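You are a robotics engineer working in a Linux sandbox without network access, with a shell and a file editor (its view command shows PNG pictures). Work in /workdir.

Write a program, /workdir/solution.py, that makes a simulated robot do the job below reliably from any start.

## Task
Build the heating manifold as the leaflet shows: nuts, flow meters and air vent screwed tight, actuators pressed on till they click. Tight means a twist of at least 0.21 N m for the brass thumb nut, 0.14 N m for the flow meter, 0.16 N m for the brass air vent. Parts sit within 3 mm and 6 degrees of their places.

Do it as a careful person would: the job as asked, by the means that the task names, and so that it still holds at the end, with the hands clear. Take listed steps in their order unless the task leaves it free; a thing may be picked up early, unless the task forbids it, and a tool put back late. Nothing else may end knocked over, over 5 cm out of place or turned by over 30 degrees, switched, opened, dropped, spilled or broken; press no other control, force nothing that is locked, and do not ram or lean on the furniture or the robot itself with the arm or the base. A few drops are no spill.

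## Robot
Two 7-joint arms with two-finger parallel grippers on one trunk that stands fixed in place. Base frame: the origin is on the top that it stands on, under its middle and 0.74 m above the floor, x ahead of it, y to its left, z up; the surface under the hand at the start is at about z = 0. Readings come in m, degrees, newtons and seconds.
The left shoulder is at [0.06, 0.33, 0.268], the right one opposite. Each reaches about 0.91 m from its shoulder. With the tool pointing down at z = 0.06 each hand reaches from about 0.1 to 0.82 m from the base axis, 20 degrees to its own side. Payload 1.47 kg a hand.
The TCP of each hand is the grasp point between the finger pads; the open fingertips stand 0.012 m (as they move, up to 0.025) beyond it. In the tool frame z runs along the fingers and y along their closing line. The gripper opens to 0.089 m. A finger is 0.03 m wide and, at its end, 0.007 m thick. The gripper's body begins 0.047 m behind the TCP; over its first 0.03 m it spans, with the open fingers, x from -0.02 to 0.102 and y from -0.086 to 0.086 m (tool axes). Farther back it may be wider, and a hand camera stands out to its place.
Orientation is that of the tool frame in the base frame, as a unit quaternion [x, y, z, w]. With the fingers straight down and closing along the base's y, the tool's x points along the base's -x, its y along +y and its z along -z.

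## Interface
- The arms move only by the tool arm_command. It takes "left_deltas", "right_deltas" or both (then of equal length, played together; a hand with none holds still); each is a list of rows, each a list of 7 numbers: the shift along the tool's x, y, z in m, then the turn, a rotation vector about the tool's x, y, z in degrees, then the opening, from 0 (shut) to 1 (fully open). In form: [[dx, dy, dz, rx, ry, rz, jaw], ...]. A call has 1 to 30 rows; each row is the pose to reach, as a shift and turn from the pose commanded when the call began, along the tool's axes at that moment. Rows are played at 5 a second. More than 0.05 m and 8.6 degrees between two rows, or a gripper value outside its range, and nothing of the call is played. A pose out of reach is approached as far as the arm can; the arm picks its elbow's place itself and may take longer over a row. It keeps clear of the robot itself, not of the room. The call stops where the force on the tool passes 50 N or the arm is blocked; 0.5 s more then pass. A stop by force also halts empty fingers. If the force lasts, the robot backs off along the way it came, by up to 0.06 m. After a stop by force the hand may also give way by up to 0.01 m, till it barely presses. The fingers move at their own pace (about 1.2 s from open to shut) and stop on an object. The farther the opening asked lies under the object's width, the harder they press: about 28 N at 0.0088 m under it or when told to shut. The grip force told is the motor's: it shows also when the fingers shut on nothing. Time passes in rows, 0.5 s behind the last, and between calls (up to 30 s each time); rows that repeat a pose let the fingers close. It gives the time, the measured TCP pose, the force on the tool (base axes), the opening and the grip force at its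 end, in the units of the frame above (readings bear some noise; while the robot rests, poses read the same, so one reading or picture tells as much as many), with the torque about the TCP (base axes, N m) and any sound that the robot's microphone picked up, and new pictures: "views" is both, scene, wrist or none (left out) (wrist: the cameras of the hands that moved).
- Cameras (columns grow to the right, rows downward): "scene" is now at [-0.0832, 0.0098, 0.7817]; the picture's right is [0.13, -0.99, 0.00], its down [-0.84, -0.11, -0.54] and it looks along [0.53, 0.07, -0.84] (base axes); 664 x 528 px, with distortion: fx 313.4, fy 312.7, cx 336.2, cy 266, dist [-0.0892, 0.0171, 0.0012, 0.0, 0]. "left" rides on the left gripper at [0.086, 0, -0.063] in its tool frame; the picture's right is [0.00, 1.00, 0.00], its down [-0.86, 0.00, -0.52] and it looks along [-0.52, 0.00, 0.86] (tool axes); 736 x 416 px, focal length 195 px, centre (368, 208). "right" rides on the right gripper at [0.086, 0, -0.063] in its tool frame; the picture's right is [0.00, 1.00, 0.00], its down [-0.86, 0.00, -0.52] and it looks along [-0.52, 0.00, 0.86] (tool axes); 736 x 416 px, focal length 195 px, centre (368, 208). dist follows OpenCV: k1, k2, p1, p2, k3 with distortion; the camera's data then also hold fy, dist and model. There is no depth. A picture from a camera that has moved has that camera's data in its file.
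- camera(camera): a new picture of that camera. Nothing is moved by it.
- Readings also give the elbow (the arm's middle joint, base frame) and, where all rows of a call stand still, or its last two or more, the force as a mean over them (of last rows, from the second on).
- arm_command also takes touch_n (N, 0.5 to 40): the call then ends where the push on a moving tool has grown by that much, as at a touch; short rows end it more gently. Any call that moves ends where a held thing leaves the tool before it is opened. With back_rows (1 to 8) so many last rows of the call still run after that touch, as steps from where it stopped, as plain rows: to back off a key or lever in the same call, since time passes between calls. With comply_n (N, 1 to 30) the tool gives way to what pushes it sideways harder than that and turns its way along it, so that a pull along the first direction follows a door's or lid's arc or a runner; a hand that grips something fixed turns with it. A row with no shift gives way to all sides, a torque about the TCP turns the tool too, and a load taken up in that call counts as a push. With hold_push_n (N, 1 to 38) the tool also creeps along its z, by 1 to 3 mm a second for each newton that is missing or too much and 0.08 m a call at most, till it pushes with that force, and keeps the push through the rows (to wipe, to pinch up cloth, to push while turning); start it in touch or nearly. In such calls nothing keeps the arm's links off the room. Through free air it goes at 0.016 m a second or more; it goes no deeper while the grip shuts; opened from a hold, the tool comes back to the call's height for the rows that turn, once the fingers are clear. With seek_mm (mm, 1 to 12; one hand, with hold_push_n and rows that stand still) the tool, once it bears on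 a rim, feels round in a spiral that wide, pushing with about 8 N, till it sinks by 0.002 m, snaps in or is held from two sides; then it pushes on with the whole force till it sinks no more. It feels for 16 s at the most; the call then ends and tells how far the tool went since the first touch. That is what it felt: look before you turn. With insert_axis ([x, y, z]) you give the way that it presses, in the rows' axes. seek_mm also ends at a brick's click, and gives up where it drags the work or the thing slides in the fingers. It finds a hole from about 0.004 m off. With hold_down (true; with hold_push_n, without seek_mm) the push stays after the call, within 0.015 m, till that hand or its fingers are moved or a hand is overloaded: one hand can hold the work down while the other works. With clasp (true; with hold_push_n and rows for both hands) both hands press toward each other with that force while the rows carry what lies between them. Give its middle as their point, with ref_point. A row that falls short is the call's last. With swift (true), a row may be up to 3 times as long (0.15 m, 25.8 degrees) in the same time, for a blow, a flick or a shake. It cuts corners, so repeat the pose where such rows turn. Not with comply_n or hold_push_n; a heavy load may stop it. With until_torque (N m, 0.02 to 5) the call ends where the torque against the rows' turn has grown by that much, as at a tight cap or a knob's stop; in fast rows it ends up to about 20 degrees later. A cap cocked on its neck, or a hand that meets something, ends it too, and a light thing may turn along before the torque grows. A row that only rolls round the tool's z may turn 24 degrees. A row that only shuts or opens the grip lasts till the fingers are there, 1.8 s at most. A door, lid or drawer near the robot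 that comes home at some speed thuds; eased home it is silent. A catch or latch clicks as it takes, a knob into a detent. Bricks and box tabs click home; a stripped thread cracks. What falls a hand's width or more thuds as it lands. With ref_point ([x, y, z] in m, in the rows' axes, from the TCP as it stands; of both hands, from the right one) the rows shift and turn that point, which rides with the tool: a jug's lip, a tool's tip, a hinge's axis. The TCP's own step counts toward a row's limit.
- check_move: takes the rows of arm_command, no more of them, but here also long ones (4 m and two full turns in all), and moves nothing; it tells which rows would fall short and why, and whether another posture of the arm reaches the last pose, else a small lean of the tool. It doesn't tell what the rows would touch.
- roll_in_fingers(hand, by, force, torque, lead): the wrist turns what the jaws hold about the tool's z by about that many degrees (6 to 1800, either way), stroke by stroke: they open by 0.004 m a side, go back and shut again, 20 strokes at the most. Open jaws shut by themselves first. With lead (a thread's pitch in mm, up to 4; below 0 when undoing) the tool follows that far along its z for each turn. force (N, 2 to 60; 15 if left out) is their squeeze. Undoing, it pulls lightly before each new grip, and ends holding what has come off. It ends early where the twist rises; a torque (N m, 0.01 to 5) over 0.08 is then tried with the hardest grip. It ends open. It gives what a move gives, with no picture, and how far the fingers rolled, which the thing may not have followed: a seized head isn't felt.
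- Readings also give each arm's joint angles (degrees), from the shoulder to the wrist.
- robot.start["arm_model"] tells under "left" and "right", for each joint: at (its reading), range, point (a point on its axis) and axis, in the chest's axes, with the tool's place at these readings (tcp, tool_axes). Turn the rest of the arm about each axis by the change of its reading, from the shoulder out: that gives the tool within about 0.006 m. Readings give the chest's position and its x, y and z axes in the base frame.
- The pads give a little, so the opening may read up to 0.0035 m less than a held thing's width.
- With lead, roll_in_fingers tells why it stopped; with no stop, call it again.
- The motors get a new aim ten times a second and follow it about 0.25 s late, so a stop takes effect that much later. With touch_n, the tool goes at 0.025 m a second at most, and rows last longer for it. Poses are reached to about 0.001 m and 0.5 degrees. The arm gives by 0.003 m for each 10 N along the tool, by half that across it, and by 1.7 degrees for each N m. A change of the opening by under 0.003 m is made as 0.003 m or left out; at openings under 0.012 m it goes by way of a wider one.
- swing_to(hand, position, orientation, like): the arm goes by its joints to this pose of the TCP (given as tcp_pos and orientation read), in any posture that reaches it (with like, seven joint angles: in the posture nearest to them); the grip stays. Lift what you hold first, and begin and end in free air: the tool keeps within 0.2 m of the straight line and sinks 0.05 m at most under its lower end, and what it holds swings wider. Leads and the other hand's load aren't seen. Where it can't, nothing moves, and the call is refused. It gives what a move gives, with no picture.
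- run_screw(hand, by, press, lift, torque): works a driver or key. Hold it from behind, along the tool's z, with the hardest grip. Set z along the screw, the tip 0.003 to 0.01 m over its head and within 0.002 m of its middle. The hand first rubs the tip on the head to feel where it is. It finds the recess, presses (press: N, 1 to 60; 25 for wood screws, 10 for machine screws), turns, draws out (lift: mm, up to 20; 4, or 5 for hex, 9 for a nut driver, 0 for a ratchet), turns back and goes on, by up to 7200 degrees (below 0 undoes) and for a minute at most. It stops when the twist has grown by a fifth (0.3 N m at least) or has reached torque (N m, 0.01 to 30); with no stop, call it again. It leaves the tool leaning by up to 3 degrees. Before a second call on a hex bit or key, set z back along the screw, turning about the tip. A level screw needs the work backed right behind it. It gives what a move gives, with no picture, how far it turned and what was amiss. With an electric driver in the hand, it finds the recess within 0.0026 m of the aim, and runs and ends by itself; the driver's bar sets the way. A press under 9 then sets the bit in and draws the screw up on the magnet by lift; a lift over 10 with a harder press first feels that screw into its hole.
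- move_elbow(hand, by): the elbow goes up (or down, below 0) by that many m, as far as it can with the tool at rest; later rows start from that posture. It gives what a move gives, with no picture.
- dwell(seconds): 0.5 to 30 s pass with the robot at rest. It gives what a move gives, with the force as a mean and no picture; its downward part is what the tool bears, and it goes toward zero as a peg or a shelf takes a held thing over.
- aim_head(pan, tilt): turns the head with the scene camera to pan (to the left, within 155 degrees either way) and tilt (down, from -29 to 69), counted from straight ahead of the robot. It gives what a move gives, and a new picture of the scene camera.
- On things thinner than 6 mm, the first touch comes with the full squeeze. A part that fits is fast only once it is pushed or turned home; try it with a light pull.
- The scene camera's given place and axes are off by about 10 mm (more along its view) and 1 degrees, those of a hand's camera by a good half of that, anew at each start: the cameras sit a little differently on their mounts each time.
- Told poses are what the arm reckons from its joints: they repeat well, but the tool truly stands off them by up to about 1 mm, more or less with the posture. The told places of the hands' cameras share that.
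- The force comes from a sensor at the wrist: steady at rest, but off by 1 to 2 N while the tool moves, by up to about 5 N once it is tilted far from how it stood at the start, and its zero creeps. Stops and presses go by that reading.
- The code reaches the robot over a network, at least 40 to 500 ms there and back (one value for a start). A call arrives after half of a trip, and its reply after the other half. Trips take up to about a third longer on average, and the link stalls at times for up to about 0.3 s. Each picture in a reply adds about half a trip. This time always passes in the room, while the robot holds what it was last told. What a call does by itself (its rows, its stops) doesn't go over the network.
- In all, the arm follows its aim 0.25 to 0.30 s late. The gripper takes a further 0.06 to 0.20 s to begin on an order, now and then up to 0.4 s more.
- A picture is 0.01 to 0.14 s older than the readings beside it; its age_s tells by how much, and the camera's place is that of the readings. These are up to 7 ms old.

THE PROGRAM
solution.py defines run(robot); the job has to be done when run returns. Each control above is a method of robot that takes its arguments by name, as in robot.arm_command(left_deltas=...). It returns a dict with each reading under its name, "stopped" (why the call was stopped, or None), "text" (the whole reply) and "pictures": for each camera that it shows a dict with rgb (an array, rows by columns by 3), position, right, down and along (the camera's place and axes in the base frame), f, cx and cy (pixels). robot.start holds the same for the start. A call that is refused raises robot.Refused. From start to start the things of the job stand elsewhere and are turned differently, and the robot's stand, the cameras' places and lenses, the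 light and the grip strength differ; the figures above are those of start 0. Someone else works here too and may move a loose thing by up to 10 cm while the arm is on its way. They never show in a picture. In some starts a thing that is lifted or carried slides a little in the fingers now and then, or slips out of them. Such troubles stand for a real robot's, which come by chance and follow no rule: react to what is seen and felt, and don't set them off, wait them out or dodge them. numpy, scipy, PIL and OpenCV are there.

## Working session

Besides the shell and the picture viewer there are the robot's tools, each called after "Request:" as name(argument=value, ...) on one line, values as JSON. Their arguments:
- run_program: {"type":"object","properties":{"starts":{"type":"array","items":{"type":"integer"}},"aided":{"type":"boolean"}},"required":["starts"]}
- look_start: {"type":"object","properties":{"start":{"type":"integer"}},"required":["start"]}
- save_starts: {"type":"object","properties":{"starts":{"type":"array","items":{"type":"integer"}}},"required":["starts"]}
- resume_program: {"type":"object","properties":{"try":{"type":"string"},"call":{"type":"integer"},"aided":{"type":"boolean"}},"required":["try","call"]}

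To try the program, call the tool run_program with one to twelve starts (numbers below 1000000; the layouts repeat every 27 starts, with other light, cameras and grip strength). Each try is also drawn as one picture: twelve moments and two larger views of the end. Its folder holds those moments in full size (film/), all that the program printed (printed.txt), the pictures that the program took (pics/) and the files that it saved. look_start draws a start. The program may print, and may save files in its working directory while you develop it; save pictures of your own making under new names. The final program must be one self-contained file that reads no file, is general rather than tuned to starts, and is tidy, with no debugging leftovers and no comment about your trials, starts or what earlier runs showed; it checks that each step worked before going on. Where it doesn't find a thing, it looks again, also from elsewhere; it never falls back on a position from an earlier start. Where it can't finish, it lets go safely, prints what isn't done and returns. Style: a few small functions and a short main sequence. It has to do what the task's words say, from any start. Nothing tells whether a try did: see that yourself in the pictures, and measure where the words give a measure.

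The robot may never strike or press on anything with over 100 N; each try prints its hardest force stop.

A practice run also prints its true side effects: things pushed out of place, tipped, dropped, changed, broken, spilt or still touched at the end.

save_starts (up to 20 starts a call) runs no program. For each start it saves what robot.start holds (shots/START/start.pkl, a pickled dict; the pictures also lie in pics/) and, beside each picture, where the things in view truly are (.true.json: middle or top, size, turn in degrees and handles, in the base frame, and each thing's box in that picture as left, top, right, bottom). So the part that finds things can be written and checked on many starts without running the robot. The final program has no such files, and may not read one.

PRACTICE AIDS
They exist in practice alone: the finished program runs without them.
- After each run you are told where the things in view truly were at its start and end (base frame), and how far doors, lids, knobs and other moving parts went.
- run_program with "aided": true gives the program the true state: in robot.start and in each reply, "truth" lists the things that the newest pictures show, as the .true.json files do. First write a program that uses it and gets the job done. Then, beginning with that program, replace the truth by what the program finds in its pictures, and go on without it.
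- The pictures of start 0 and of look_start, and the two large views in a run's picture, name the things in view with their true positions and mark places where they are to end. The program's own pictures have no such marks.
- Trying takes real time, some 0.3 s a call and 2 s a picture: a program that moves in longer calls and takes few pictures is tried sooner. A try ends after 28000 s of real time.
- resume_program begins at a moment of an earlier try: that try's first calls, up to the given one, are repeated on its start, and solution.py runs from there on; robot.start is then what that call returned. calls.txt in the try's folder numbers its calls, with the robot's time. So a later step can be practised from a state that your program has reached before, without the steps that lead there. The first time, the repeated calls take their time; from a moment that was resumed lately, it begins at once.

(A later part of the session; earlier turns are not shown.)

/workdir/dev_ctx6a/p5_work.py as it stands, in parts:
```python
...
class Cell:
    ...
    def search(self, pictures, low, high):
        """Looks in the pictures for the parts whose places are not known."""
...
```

```bash
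cd /workdir; cat dev/harness.py dev/rec.py dev/build.py tmp/mk.py dev/ev.py tmp/dry.py tmp/edit.py tmp/top1.py
```

```text
"""development wrapper: runs the built source with call logging and notes"""
import sys,time,traceback,pickle,numpy as np
sys.path.insert(0,'/workdir/dev')
from rec import Rec
import build
NAMES={'red bar':'red flow bar','blue bar':'blue return bar','strap':'clamp strap','collar':'red lock collar','nut':'brass thumb nut','meter':'flow meter','vent':'brass air vent','actuator':'white actuator'}
def launch(robot,entry='run',extra='',resume=None):
    src=build.source()+extra;open('src.py','w').write(src)
    g={'__name__':'sol'};exec(compile(src,'src.py','exec'),g)
    robot=Rec(robot);f=open('notes.txt','w');rf=open('records.pkl','wb')
    def fmt(w):
        if isinstance(w,(np.ndarray,tuple)):
            try: a=np.ravel(w).astype(float);return str(np.round(a,2 if np.abs(a).max()<2 else 1).tolist()).replace(' ','')
            except Exception: pass
        return '%.3g'%w if isinstance(w,float) else str(w).replace('\n',' | ')
    def note(*words): f.write('[%d %.0fs] '%(robot.n,robot.time)+' '.join(map(fmt,words))+'\n');f.flush()
    def seen(t):
        tilt=g['angle'](t.pose.axis,g['Z']);out='%s(%d,%d,%d|%d)'%(t.kind,*np.round(t.middle*1000),round(tilt))
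        ts=[u for u in robot.truth if u['name']==NAMES.get(t.kind,t.kind) and np.linalg.norm(u['centre']-t.middle)<0.03]
        if ts:
            u=min(ts,key=lambda u:np.linalg.norm(u['centre']-t.middle));mid=(t.corners.min(0)+t.corners.max(0))/2 if False else t.middle
            out+='{%.1f,%.1f,%.1f|%d}'%(*((u['centre']-mid)*1000),round(u['tilt']-tilt))
        return out
    P=lambda q:(q.p,q.R);T=lambda ts:[(t.kind,*P(t.pose)) for t in ts]
    def snapshot(cell):
        b=cell.bench
        return dict(n=robot.n,model=robot.start['arm_model'],chest=robot.start['chest position'],origin=P(b.origin),base=P(b.base.pose),loose=T(b.loose),
            mounted={tuple(s):T([t])[0] for s,t in b.mounted.items()},busy=cell.arms.index(cell.busy),dropped=cell.dropped,done=[tuple(s) for s in DONE[0]],
            arms=[dict(mount=P(a.mount),opening=a.opening,width=a.width,held=a.held and (a.held.kind,*P(a.held.pose),a.held_width,dict(vars(a.grasp),pose=P(a.grasp.pose)))) for a in cell.arms])
    cur=[0];DONE=[[]];CELL=[None]
    def record(label,thing,arm):
        pickle.dump(dict(snapshot(CELL[0]),label=label,thing=T([thing])[0],side=arm.side,index=robot.index),rf);rf.flush()
    def checkpoint(cell,k):
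        if isinstance(k,int): note('=== step',len(DONE[0]))
        pickle.dump(snapshot(cell),open('state_%d.pkl'%robot.n,'wb'))
    st=pickle.load(open('/workdir/runs/%s/state_%s.pkl'%resume,'rb')) if resume else None
    if st: robot.start=dict(robot.start,arm_model=st['model']);robot.start['chest position']=st['chest'];robot.n=st['n']
    def restore(cell,done):
        DONE[0]=done;CELL[0]=cell
        if not st: return False
        load(g,cell,st);done+=[g['Seat'](*s) for s in st['done']]
        return True
    g.update(checkpoint=checkpoint,restore=restore,note=note,seen=seen,record=record,ROBOT=robot)
    try: g[entry](robot)
    except Exception:
        note('EXC',traceback.format_exc());print(traceback.format_exc()[-200:])
    note('end real %.0f cpu %.0f'%(time.time()-robot.t0,time.process_time()))
def load(g,cell,st):
    Pose,Thing=g['Pose'],g['Thing'];b=cell.bench=g['Bench'](Pose(*st['origin']));b.base.pose=Pose(*st['base'])
    b.loose=[Thing(k,Pose(p,R)) for k,p,R in st['loose']];b.mounted={g['Seat'](*s):Thing(k,Pose(p,R)) for s,(k,p,R) in st['mounted'].items()}
    for a,d in zip(cell.arms,st['arms']):
        a.mount=Pose(*d['mount']);a.opening=d['opening'];h=d['held'];a.held,a.held_width,a.grasp=(Thing(h[0],Pose(h[1],h[2])),h[3],g['Grasp'].__new__(g['Grasp'])) if h else (None,0,None)
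        if h: vars(a.grasp).update(h[4],pose=Pose(*h[4]['pose']))
    if cell.arms: cell.busy=cell.arms[st['busy']]
    cell.dropped=st['dropped']
import pickle,time,os,numpy as np,cv2
LIMIT=7500
class Rec:
    """development proxy: logs every call; pictures go to files of their own"""
    def __init__(s,robot):
        s._r=robot;s.start=robot.start;s.Refused=robot.Refused;s.n=0;s.time=0;s.truth=[];s.index=-1;s.f=open('calls.pkl','wb');s._dump(('start',{},robot.start));s.t0=time.time()
    def _dump(s,x):
        s.index+=1;name,kw,r=x;pics={}
        for cam,p in (r.get('pictures') or {}).items():
            f='img_%04d_%s.png'%(s.index,cam);cv2.imwrite(f,p['rgb'][...,::-1]);pics[cam]=dict(p,rgb=f)
        pickle.dump((name,kw,dict(r,pictures=pics)),s.f);s.f.flush()
    def __getattr__(s,name):
        fn=getattr(s._r,name)
        def call(**kw):
            if time.time()-s.t0>LIMIT: raise RuntimeError('real time limit')
            try: r=fn(**kw)
            except s.Refused as e:
                s._dump((name,kw,{'refused':str(e)}));raise
            s.n+=1;s.last=r;s.truth=([t for t in r['truth']]+[t for t in s.truth if not any(u['name']==t['name'] and np.linalg.norm(np.subtract(u['centre'],t['centre']))<0.035 for u in r['truth'])])[:60] if name=='camera' and r.get('truth') else s.truth;s.time=r.get('time',s.time);s._dump((name,kw,r));return r
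        return call
def calls(path):
    f=open(path+'/calls.pkl','rb');out=[]
    while True:
        try: out.append(pickle.load(f))
        except EOFError: return out
def picture(path,reply):
    (cam,p),=reply['pictures'].items()
    return dict(p,side=cam,rgb=cv2.imread(path+'/'+p['rgb'])[...,::-1].copy() if isinstance(p['rgb'],str) else p['rgb'])
import glob
def source(): return ''.join(open(f).read() for f in sorted(glob.glob('/workdir/dev/p[0-9]_*.py')))
if __name__=='__main__': open('/workdir/dev/sol.py','w').write(source())
"""mk.py [run step] [entry extra-file]: writes the dev wrapper solution.py"""
import sys
a=sys.argv[1:]
res=',resume=(%r,%r)'%(a[0],a[1]) if a and a[0]!='-' else ''
ex=',%r,open(%r).read()'%(a[2],'/workdir/'+a[3]) if len(a)>2 else ''
open('/workdir/solution.py','w').write("import sys;sys.path.insert(0,'/workdir/dev')\nimport harness\ndef run(robot): harness.launch(robot%s%s)\n"%(ex,res))
"""offline evaluation helpers; exec'd on top of the built source"""
import sys,time,pickle,os;sys.path.insert(0,'/workdir/dev')
import build,ds,view
exec(build.source())
def seen(t): return '%s(%d,%d,%d|%d)'%(t.kind,*np.round(t.middle*1000),round(angle(t.pose.axis,Z)))
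def record(*a): pass
def checkpoint(*a): pass
def setup(k,recal=False):
    d=ds.get(k);f='/workdir/tmp/cal_%d.pkl'%k
    if recal or not os.path.exists(f):
        out={}
        for side,a in(('left',0),('right',4)):
            m,b,miss=calibrate([Picture(p,FULL_OPEN,Pose()) for p in d['pics'][a:a+4]]);out[side]=(m.p,m.R,b.p,b.R,miss)
        pickle.dump(out,open(f,'wb'))
    c=pickle.load(open(f,'rb'));d['cal']=c
    d['pic']=lambda i:Picture(d['pics'][i],FULL_OPEN,Pose(*c[d['pics'][i]['side']][:2]))
    b0,b1=Pose(*c['left'][2:4]),Pose(*c['right'][2:4]);d['bench']=Bench(b0.nudged(b0.step_to(b1)/2))
    d['nsurvey']=20 if k!=5 else 20
    if d['looks']:
        d['nsurvey']=min(20,len(d['pics']))
    return d
def fake_cell(bench):
    c=Cell.__new__(Cell);c.bench=bench;c.arms=[];c.dropped=False;return c
def match(t,truth):
    us=[u for u in truth if u['kind']==t.kind]
    u=min(us,key=lambda u:np.linalg.norm(u['centre']-t.middle)) if us else None
    if u is None or np.linalg.norm(u['centre']-t.middle)>0.03: return None
    return u
def errors(t,u):
    e=(t.middle-u['centre'])*1000;dt=angle(t.pose.axis,Z)-u['tilt'];dy=0
    if t.kind not in ROUND:
        dy=(np.degrees(np.arctan2(t.pose.R[1,0],t.pose.R[0,0]))-u['yaw']+180)%360-180
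        if t.kind=='strap': dy=dy%180-90
    return e,dt,dy
def save_things(f,ts): pickle.dump([(t.kind,t.pose.p,t.pose.R) for t in ts],open(f,'wb'))
def load_things(f): return [Thing(k,Pose(p,R)) for k,p,R in pickle.load(open(f,'rb'))]
def pmap(fn,items):
    import multiprocessing as mp
    cv2.setNumThreads(1)
    with mp.get_context('fork').Pool(2) as pool:
        for r in pool.imap(fn,items): yield r
def layout(k):
    """start readings and the bench with the loose parts as the survey found them"""
    c=pickle.load(open('/workdir/tmp/cal_%d.pkl'%k,'rb'));b0,b1=Pose(*c['left'][2:4]),Pose(*c['right'][2:4]);b=Bench(b0.nudged(b0.step_to(b1)/2))
    b.loose=load_things('/workdir/tmp/found_%d.pkl'%k);st=pickle.load(open('/workdir/shots/%d/start.pkl'%k,'rb'));st.pop('pictures')
    return st,b
class Still:
    Refused=KeyError
    def __init__(s,start): s.start=start
    def dwell(s,**k): return dict(s.start,stopped=None)
def draw_map(b,centre,half=0.15,extra=(),f='/workdir/tmp/a.png',S=3000):
    im=np.full((int(2*half*S),)*2+(3,),235,np.uint8)
    col=dict(steel=(150,150,150),brass=(40,160,200),red=(0,0,220),blue=(220,60,0),black=(20,20,20),white=(255,255,255),grey=(120,120,120),clear=(90,140,140),wood=(90,150,190),plate=(170,160,150))
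    g=np.stack(np.meshgrid(np.arange(im.shape[0]),np.arange(im.shape[1]),indexing='ij'),-1)
    P=np.concatenate([centre[:2]+half-g/S,g[...,:1]*0],-1);im[b.ground(P)>.005]=(170,200,170)
    pts=[(p,col[l]) for t in [*b.others(),*extra] for p,l in zip(t.pose(t.shape.points),t.shape.looks) if p[2]<.12]
    for p,c in sorted(pts,key=lambda x:x[0][2]):
        v,u=((centre[:2]+half-p[:2])*S).astype(int);cv2.circle(im,(int(u),int(v)),5,c,-1)
    cv2.imwrite(f,im);return im
import harness,rec,glob,types
KINDS={v:k for k,v in harness.NAMES.items()}
def records(run,labels):
    """yields (record, cell, pictures newest last, truth) for the records of a run"""
    path='/workdir/runs/'+run;cs=rec.calls(path);f=open(path+'/records.pkl','rb')
    while True:
        try: r=pickle.load(f)
        except EOFError: return
        if r['label'] not in labels: continue
        c=Cell.__new__(Cell);c.arms=[types.SimpleNamespace(side=s) for s in('left','right')];harness.load(globals(),c,r)
        idx=[i for i in range(max(1,r['index']-6),r['index']+1) if cs[i][0]=='camera'][-(1 if r['label']=='hold' else 2):];pics=[];truth=[]
        for i in idx:
            d=rec.picture(path,cs[i][2]);a=c.arms[d['side']=='right']
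            w=next(x[2][d['side']+'_grip_width'] for x in cs[i::-1] if d['side']+'_grip_width' in x[2])
            pics.append(Picture(d,w,a.mount));truth+=[dict(t,kind=KINDS.get(t['name'],t['name'])) for t in cs[i][2].get('truth',[])]
        k,p,R=r['thing'];yield r,c,Thing(k,Pose(p,R)),pics,truth
RUNS=lambda pat:[os.path.basename(p) for p in sorted(glob.glob('/workdir/runs/'+pat))]
"""kinematic dry run of the whole job: paths, reach and collisions"""
exec(open('/workdir/dev/ev.py').read())
import traceback,types
LOG=[];CELL=[None];VERB='-v' in sys.argv
def stack(): return [f.name for f in traceback.extract_stack() if f.filename=='<string>' and f.name not in('call','play','follow','<lambda>','persist','run','fill','<module>','pmap','travel','go','move')]
def log(*w):
    s=' '.join(map(str,w))
    if not LOG or LOG[-1][:40]!=s[:40]: LOG.append(s)
class Stub:
    class Refused(Exception): pass
    def __init__(s,start):
        s.start=start;s.t=0;s.k={d:Kinematics(start,d) for d in('left','right')};s.q={d:np.array(start[d+'_joint angles'],float) for d in s.k}
        s.pose={d:Pose(start[d+'_tcp_pos'],Rotation.from_quat(start[d+'_orientation']).as_matrix()) for d in s.k};s.w={d:FULL_OPEN for d in s.k};s.block={d:0 for d in s.k};s.heard='';s.n=0
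    def reply(s,stopped=None,**k):
        r=dict(stopped=stopped,text='head pan'+' '*200,heard=s.heard,**k);s.heard='';s.n+=1;s.t+=.7
        for d in s.k: r.update({d+'_tcp_pos':s.pose[d].p,d+'_orientation':Rotation.from_matrix(s.pose[d].R).as_quat(),d+'_joint angles':s.q[d],d+'_ft_force':np.zeros(3),d+'_grip_width':s.w[d]})
        return r
    def dwell(s,seconds): s.t+=seconds;return s.reply()
    def roll_in_fingers(s,hand,by,**k): s.t+=by*.04;s.w[hand]=s.w[hand]+0;return s.reply('torque',**{'fingers rolled':by/2})
    def swing_to(s,hand,position,orientation,like):
        log('SWING',hand,stack()[-2:],s.q[hand].round(),np.round(like));s.pose[hand]=Pose(position,Rotation.from_quat(orientation).as_matrix());s.q[hand]=np.array(like);return s.reply()
    def arm_command(s,left_deltas=None,right_deltas=None,**o):
        d='left' if left_deltas else 'right';p0=last=s.pose[d];names=stack()
        if 'hold_push_n' in o and 'seek_mm' not in o: s.heard='snap'
        for row in left_deltas or right_deltas:
            p=p0.nudged(np.r_[row[:3],np.radians(row[3:6])]);st=last.step_to(p);last=p;s.t+=.2
            if np.linalg.norm(st[:3])>.05 or np.degrees(np.linalg.norm(st[3:]))>8.6: log('ROW TOO LONG',names[-2:],st.round(3));raise s.Refused('long')
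            global MARGINS,KEEP_OFF
            m,ko=MARGINS,KEEP_OFF;MARGINS=0*m+.5;KEEP_OFF=ko-np.array([0,0,0,1,1,1])*.012
            q=s.k[d].solve(p,s.q[d]);ok=clear_of_robot(p);MARGINS,KEEP_OFF=m,ko
            if q is None or not ok: log('SHORT','ik' if q is None else 'keepoff',d,names[-2:],(p.p*1000).round(),'tilt %.0f'%angle(p.axis,-Z),s.q[d].round());continue
            if np.abs(q-s.q[d]).max()>50: log('JUMP',d,names[-2:],s.q[d].round(),q.round())
            s.q[d],s.pose[d]=q,p;want=row[6]*FULL_OPEN
            if want>s.block[d]: s.block[d]=0
            w=max(want,s.block[d]);s.w[d]=w if 'grip' in names else s.w[d]+np.clip(w-s.w[d],-.015,.015)
            if 'grip' not in names: s.collide(d,names)
        return s.reply()
    def collide(s,d,names):
        c=CELL[0]
        if not c or not c.bench: return
        arm=c.arms[d=='right'];o=c.other(arm);hand=hand_for(s.pose[d],round(s.w[d]/2,3)*2,0);movers=[hand]
        if arm.held and names[-1] not in('poke','feel','take','slide_on'): movers.append(arm.held.at(s.pose[d]@arm.held.pose))
        others=[t for t in c.bench.others() if t.kind!='robot' or True]+[hand_for(s.pose[o.side],round(s.w[o.side]/2,3)*2,0)]+([o.held.at(s.pose[o.side]@o.held.pose)] if o.held else [])
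        for m in movers:
            if c.bench.headroom(m)<(0 if m is hand else -.003) and 'lay_down' not in names: log('GROUND',m.kind,names[-2:],round(c.bench.headroom(m)*1000,1))
            for t in others:
                if np.linalg.norm(t.middle-m.middle)<t.shape.reach+m.shape.reach and not('click_on' in names and t.kind=='actuator'):
                    g=gap_between(m,t.corners)
                    if g<-.0015: log('HIT',m.kind,t.kind,names[-2:],d,round(g*1000,1),(s.pose[d].p*1000).round(),seen(t))
def note(*w):
    if w[0] in('TROUBLE','laid down','push') or VERB and w[0] in('take',): log(*w,*([f.name for f in traceback.extract_tb(w[1].__traceback__)][2:] if w[0]=='TROUBLE' else []))
def restore(cell,done): CELL[0]=cell;return False
def tail(arm): return ''
Arm.look=lambda s:types.SimpleNamespace(tool=s.pose,told=Pose())
likeness=lambda *a,**k:(np.ones(1),np.ones(1))
fit=settle=lambda t,*a,**k:t
Cell.refresh=Cell.track=lambda *a:None
_close,_feel=Cell.close_on,Arm.feel
def close_on(s,arm,thing,grasp):
    g=arm.grip
    def grip(o): arm.robot.block[arm.side]=grasp.width;g(o)
    arm.grip=grip
    try: _close(s,arm,thing,grasp)
    finally: del arm.grip
Cell.close_on=close_on
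def feel(s,goal,force,step=.004):
    n=stack()[-1]
    if n=='push' and force==10:
        t=min(CELL[0].bench.loose,key=lambda t:np.linalg.norm(t.middle-s.pose.p));t.pose=t.pose.shifted((goal.p-s.pose.p)*.75);t.pose=at_rest(t,CELL[0].bench.ground).pose
    return _feel(s,goal.shifted(Z*{'poke':.006+.005*(force==3),'lay_down':.008,'click_on':.008}.get(n,0)),force,step)
Arm.feel=feel
def one(k):
    global rough_base,calibrate
    st,b=layout(k);LOG.clear();loose=b.loose;CELL[0]=None;t0=time.process_time()
    rough_base=lambda p:b.base;calibrate=lambda ps:(Pose(),b.origin,0.1)
    def search(s,*a): s.bench.loose=[t for t in loose]
    Cell.search=search
    r=Stub(st);import io
    with contextlib.redirect_stdout(io.StringIO()) as f:
        try: run(r)
        except Exception: log(traceback.format_exc()[-600:])
    return '\n  '.join(['L%d cpu %.0f sim %.0f calls %d %s'%(k,time.process_time()-t0,r.t,r.n,f.getvalue().strip()[:90])]+[l[:200] for l in LOG[:60 if VERB else 14]])
for r in pmap(one,[int(a) for a in sys.argv[1:] if a!='-v'] or range(27)): print(r,flush=True)
def sub(p,pairs):
    s=open(p).read()
    for a,b in pairs:
        assert s.count(a)==1,(p,a,s.count(a))
        s=s.replace(a,b)
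    open(p,'w').write(s)
def between(p,a,b,new):
    s=open(p).read();i=s.index(a);j=s.index(b,i) if b else len(s)
    open(p,'w').write(s[:i]+new+s[j:])
"""take a mounted part out of the known ones and look for it on the assembly"""
exec(open('/workdir/dev/ev.py').read())
def on_top(b,pics,wanted):
    for t in b.assembly: t.mounted=True
    for p in pics: p.explain(b.assembly)
    c=b.base.pose.p[:2];out=[]
    for kind,n in wanted.items():
        s=Survey(pics,b.fixed+b.loose,c-[.11,.18],c+[.11,.18],lambda g:[(z,True) for z in np.arange(0.015,0.115,0.012)],(6 if kind in BARS else 3)*MM)
        out+=find({kind:n},s,pics,b.others(),b.ground,True)
    return out
def job(run):
    out=[]
    for k,(r,c,t,pics,truth) in enumerate(records(run,('confirm',))):
        if (k+int(run[-3:]))%6: continue
        t0=time.process_time();b=c.bench;f=on_top(b,pics,{t.kind:1})
        out.append('%s %d %s -> %s %.0fs'%(run[-3:],r['n'],seen(t),[(seen(x),round(np.linalg.norm(x.middle-t.middle)*1000),np.ravel(likeness(x,pics,b.others())).round(2).tolist()) for x in f],time.process_time()-t0))
    return out
if __name__=='__main__':
  for o in pmap(job,['023_start135','023_start136','023_start141','023_start148','023_start150','023_start158']): print('\n'.join(o),flush=True)
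```

```bash
cd /workdir; for s in 135 136 141 148 150 158; do echo "== $s"; grep -E "press|ramp" runs/023_start$s/notes.txt | cut -c1-95; done | head -70
```

```text
== 135
[579 1726s] press 18 [364.2,99.9,157.3] [-1.7,1.7,18.7] stops so far: 1, the hardest at 50 N
[580 1728s] press 26 [364.8,99.5,156.1] [-4.7,4.2,25.0] heard: snap | stops so far: 1, the hard
[656 1867s] press 18 [364.6,48.2,156.5] [-2.1,1.6,17.7] heard: snap | stops so far: 1, the hard
[715 1973s] press 18 [364.2,-2.2,156.5] [-4.5,6.3,18.7] heard: snap | stops so far: 1, the hard
== 136
[562 1762s] press 18 [367.0,51.2,157.0] [-3.8,3.9,18.1]  | heard: snap
[627 1877s] press 18 [366.3,1.9,156.8] [-5.3,3.6,17.4]  | heard: snap
[699 2022s] press 18 [365.9,-50.3,157.7] [-4.8,2.9,18.5] 
[700 2024s] press 26 [366.2,-51.4,157.4] [-5.6,4.5,26.4] 
[701 2025s] press 32 [366.6,-51.6,157.4] [-7.9,6.9,31.9] 
[702 2027s] press 38 [366.6,-51.8,157.3] [-8.4,9.1,37.1] 
[704 2031s] ramp [367.2,-52.5,158.8] [-0.4,-0.7,-0.1]  | stops so far: 1, the hardest at 52 N |
[716 2050s] press 18 [365.4,-49.2,157.6] [-4.4,3.8,17.7]  | stops so far: 1, the hardest at 52 
[717 2052s] press 26 [365.9,-50.8,157.0] [-6.6,4.8,26.7]  | stops so far: 1, the hardest at 52 
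[718 2054s] press 32 [366.0,-49.5,156.7] [-7.8,9.6,31.8]  | heard: snap | stops so far: 1, the 
== 141
[520 1598s] press 18 [367.0,-1.0,157.6] [-3.5,2.8,17.7] 
[521 1600s] press 26 [367.4,-1.1,156.7] [-5.5,4.9,25.6]  | heard: snap
[580 1702s] press 18 [367.1,-52.1,157.4] [-3.2,3.4,18.2] 
[581 1704s] press 26 [366.9,-51.7,156.6] [-5.9,6.9,26.8]  | heard: snap
[639 1805s] press 18 [364.9,-102.8,156.3] [-4.7,4.0,19.1]  | heard: snap
== 148
[561 1826s] press 18 [365.8,-1.5,157.9] [-3.7,4.1,17.4] 
[562 1828s] press 26 [366.9,-2.5,157.1] [-5.9,5.4,26.1] 
[563 1830s] press 32 [366.3,-1.6,156.7] [-7.9,9.2,31.1]  | heard: snap
[620 1940s] press 18 [365.8,-51.3,157.5] [-4.4,4.8,17.7] 
[621 1942s] press 26 [365.9,-50.8,157.0] [-5.9,8.1,25.3]  | heard: snap
[680 2060s] press 18 [366.8,-104.8,157.3] [-1.6,3.4,18.8] 
[681 2063s] press 26 [365.7,-103.7,156.6] [-5.5,9.5,28.0]  | heard: snap
== 150
[621 1870s] press 18 [366.3,100.3,157.4] [-3.4,2.5,17.5] 
[622 1872s] press 26 [367.1,100.2,156.8] [-5.8,3.4,25.5] heard: snap
[677 1968s] press 18 [366.6,50.3,157.4] [-3.3,0.7,17.2] 
[678 1970s] press 26 [366.7,50.3,156.6] [-7.8,4.6,27.0] heard: snap
[742 2088s] press 18 [366.3,-3.0,157.7] [-3.2,2.2,18.4] 
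[743 2090s] press 26 [366.3,-2.3,156.7] [-6.1,6.1,26.0] heard: snap
== 158
[548 1690s] press 18 [365.9,101.0,156.7] [-3.2,2.1,17.9]  | heard: snap
[603 1782s] press 18 [365.9,51.2,157.1] [-2.0,3.4,17.3]  | heard: snap
[658 1874s] press 18 [366.0,-0.7,157.9] [-3.3,2.8,17.9] 
[659 1876s] press 26 [365.8,-0.3,156.8] [-6.6,6.0,25.9]  | heard: snap
```

```bash
cd /workdir; cat runs/023_start*/notes.txt | grep inspect | python3 -c "
import sys,re,collections
d=collections.defaultdict(list)
for l in sys.stdin:
    m=re.search(r'inspect ([a-z ]+)\((\S+?)\)(\{\S+\})? (\S+) (\S+) (\S+) (\S+) (\S+)',l)
    z=int(m[2].split('|')[0].split(',')[2]); e=m[3]
    dz=float(e[1:].split('|')[0].split(',')[2]) if e else None
    d[m[1]].append((m[4],None if dz is None else round(z+dz),eval(m[7])[1]))
for k,v in d.items():
    c=collections.Counter((a,b) for a,b,_ in v)
    print(k,sorted(c.items(),key=str),'clear min',sorted(x[2] for x in v)[:5])
"; grep -h roll runs/023_start135/notes.txt | cut -c1-170 | head -8
```

```text
red bar [(('0', 60), 3), (('0', 62), 7), (('0', 64), 1), (('0', 68), 1)] clear min [0.1, 0.4, 0.5, 0.51, 0.53]
blue bar [(('0', 60), 3), (('0', 62), 9)] clear min [0.45, 0.48, 0.48, 0.48, 0.5]
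strap [(('0', 80), 20), (('0', 82), 1)] clear min [0.5, 0.51, 0.52, 0.53, 0.55]
nut [(('0', 94), 17), (('1', 94), 2), (('2', 100), 2), (('2', 98), 1), (('3', 100), 10), (('4', 100), 4), (('5', 100), 2), (('6', 100), 2)] clear min [0.37, 0.45, 0.46, 0.46, 0.46]
meter [(('0', 112), 16), (('0', 117), 9), (('1', 112), 6), (('1', 117), 5), (('2', 117), 2), (('3', 112), 1), (('3', 117), 2), (('4', 117), 2), (('5', 110), 1), (('5', 117), 3)] clear min [-0.05, 0.32, 0.33, 0.33, 0.33]
collar [(('0', 102), 21)] clear min [0.41, 0.47, 0.55, 0.55, 0.55]
vent [(('0', 109), 2), (('1', 109), 3), (('1', 114), 1), (('2', 114), 1), (('3', 109), 1), (('3', 114), 1), (('4', 114), 1), (('5', 114), 2)] clear min [0.35, 0.39, 0.4, 0.42, 0.43]
actuator [(('0', 106), 5), (('0', 108), 17), (('0', None), 33)] clear min [0.41, 0.42, 0.42, 0.42, 0.43]
red thermometer [(('0', 94), 6)] clear min [0.61, 0.61, 0.62, 0.63, 0.67]
blue thermometer [(('0', 94), 6)] clear min [0.55, 0.59, 0.63, 0.63, 0.66]
[205 486s] roll [407.4,138.2,115.9] fingers rolled: 1080.0 | strokes: 7
[206 548s] roll [407.4,137.9,113.4] fingers rolled: 900.0 | strokes: 6
[207 582s] roll [408.0,137.8,112.3] fingers rolled: 183.0 | strokes: 4 | stopped: the twist at the wrist rose to the torque asked for
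[208 608s] roll [409.0,138.7,112.3] fingers rolled: 87.0 | strokes: 4 | stopped: the twist at the wrist rose to the torque asked for
[255 735s] roll [407.7,-37.7,115.7] fingers rolled: 930.0 | strokes: 6
[256 796s] roll [408.1,-37.8,113.5] fingers rolled: 930.0 | strokes: 6
[257 832s] roll [407.8,-37.8,112.5] fingers rolled: 310.0 | strokes: 4 | stopped: the twist at the wrist rose to the torque asked for
[258 844s] roll [408.1,-37.8,112.3] fingers rolled: 1.0 | strokes: 2 | stopped: the twist at the wrist rose to the torque asked for
```

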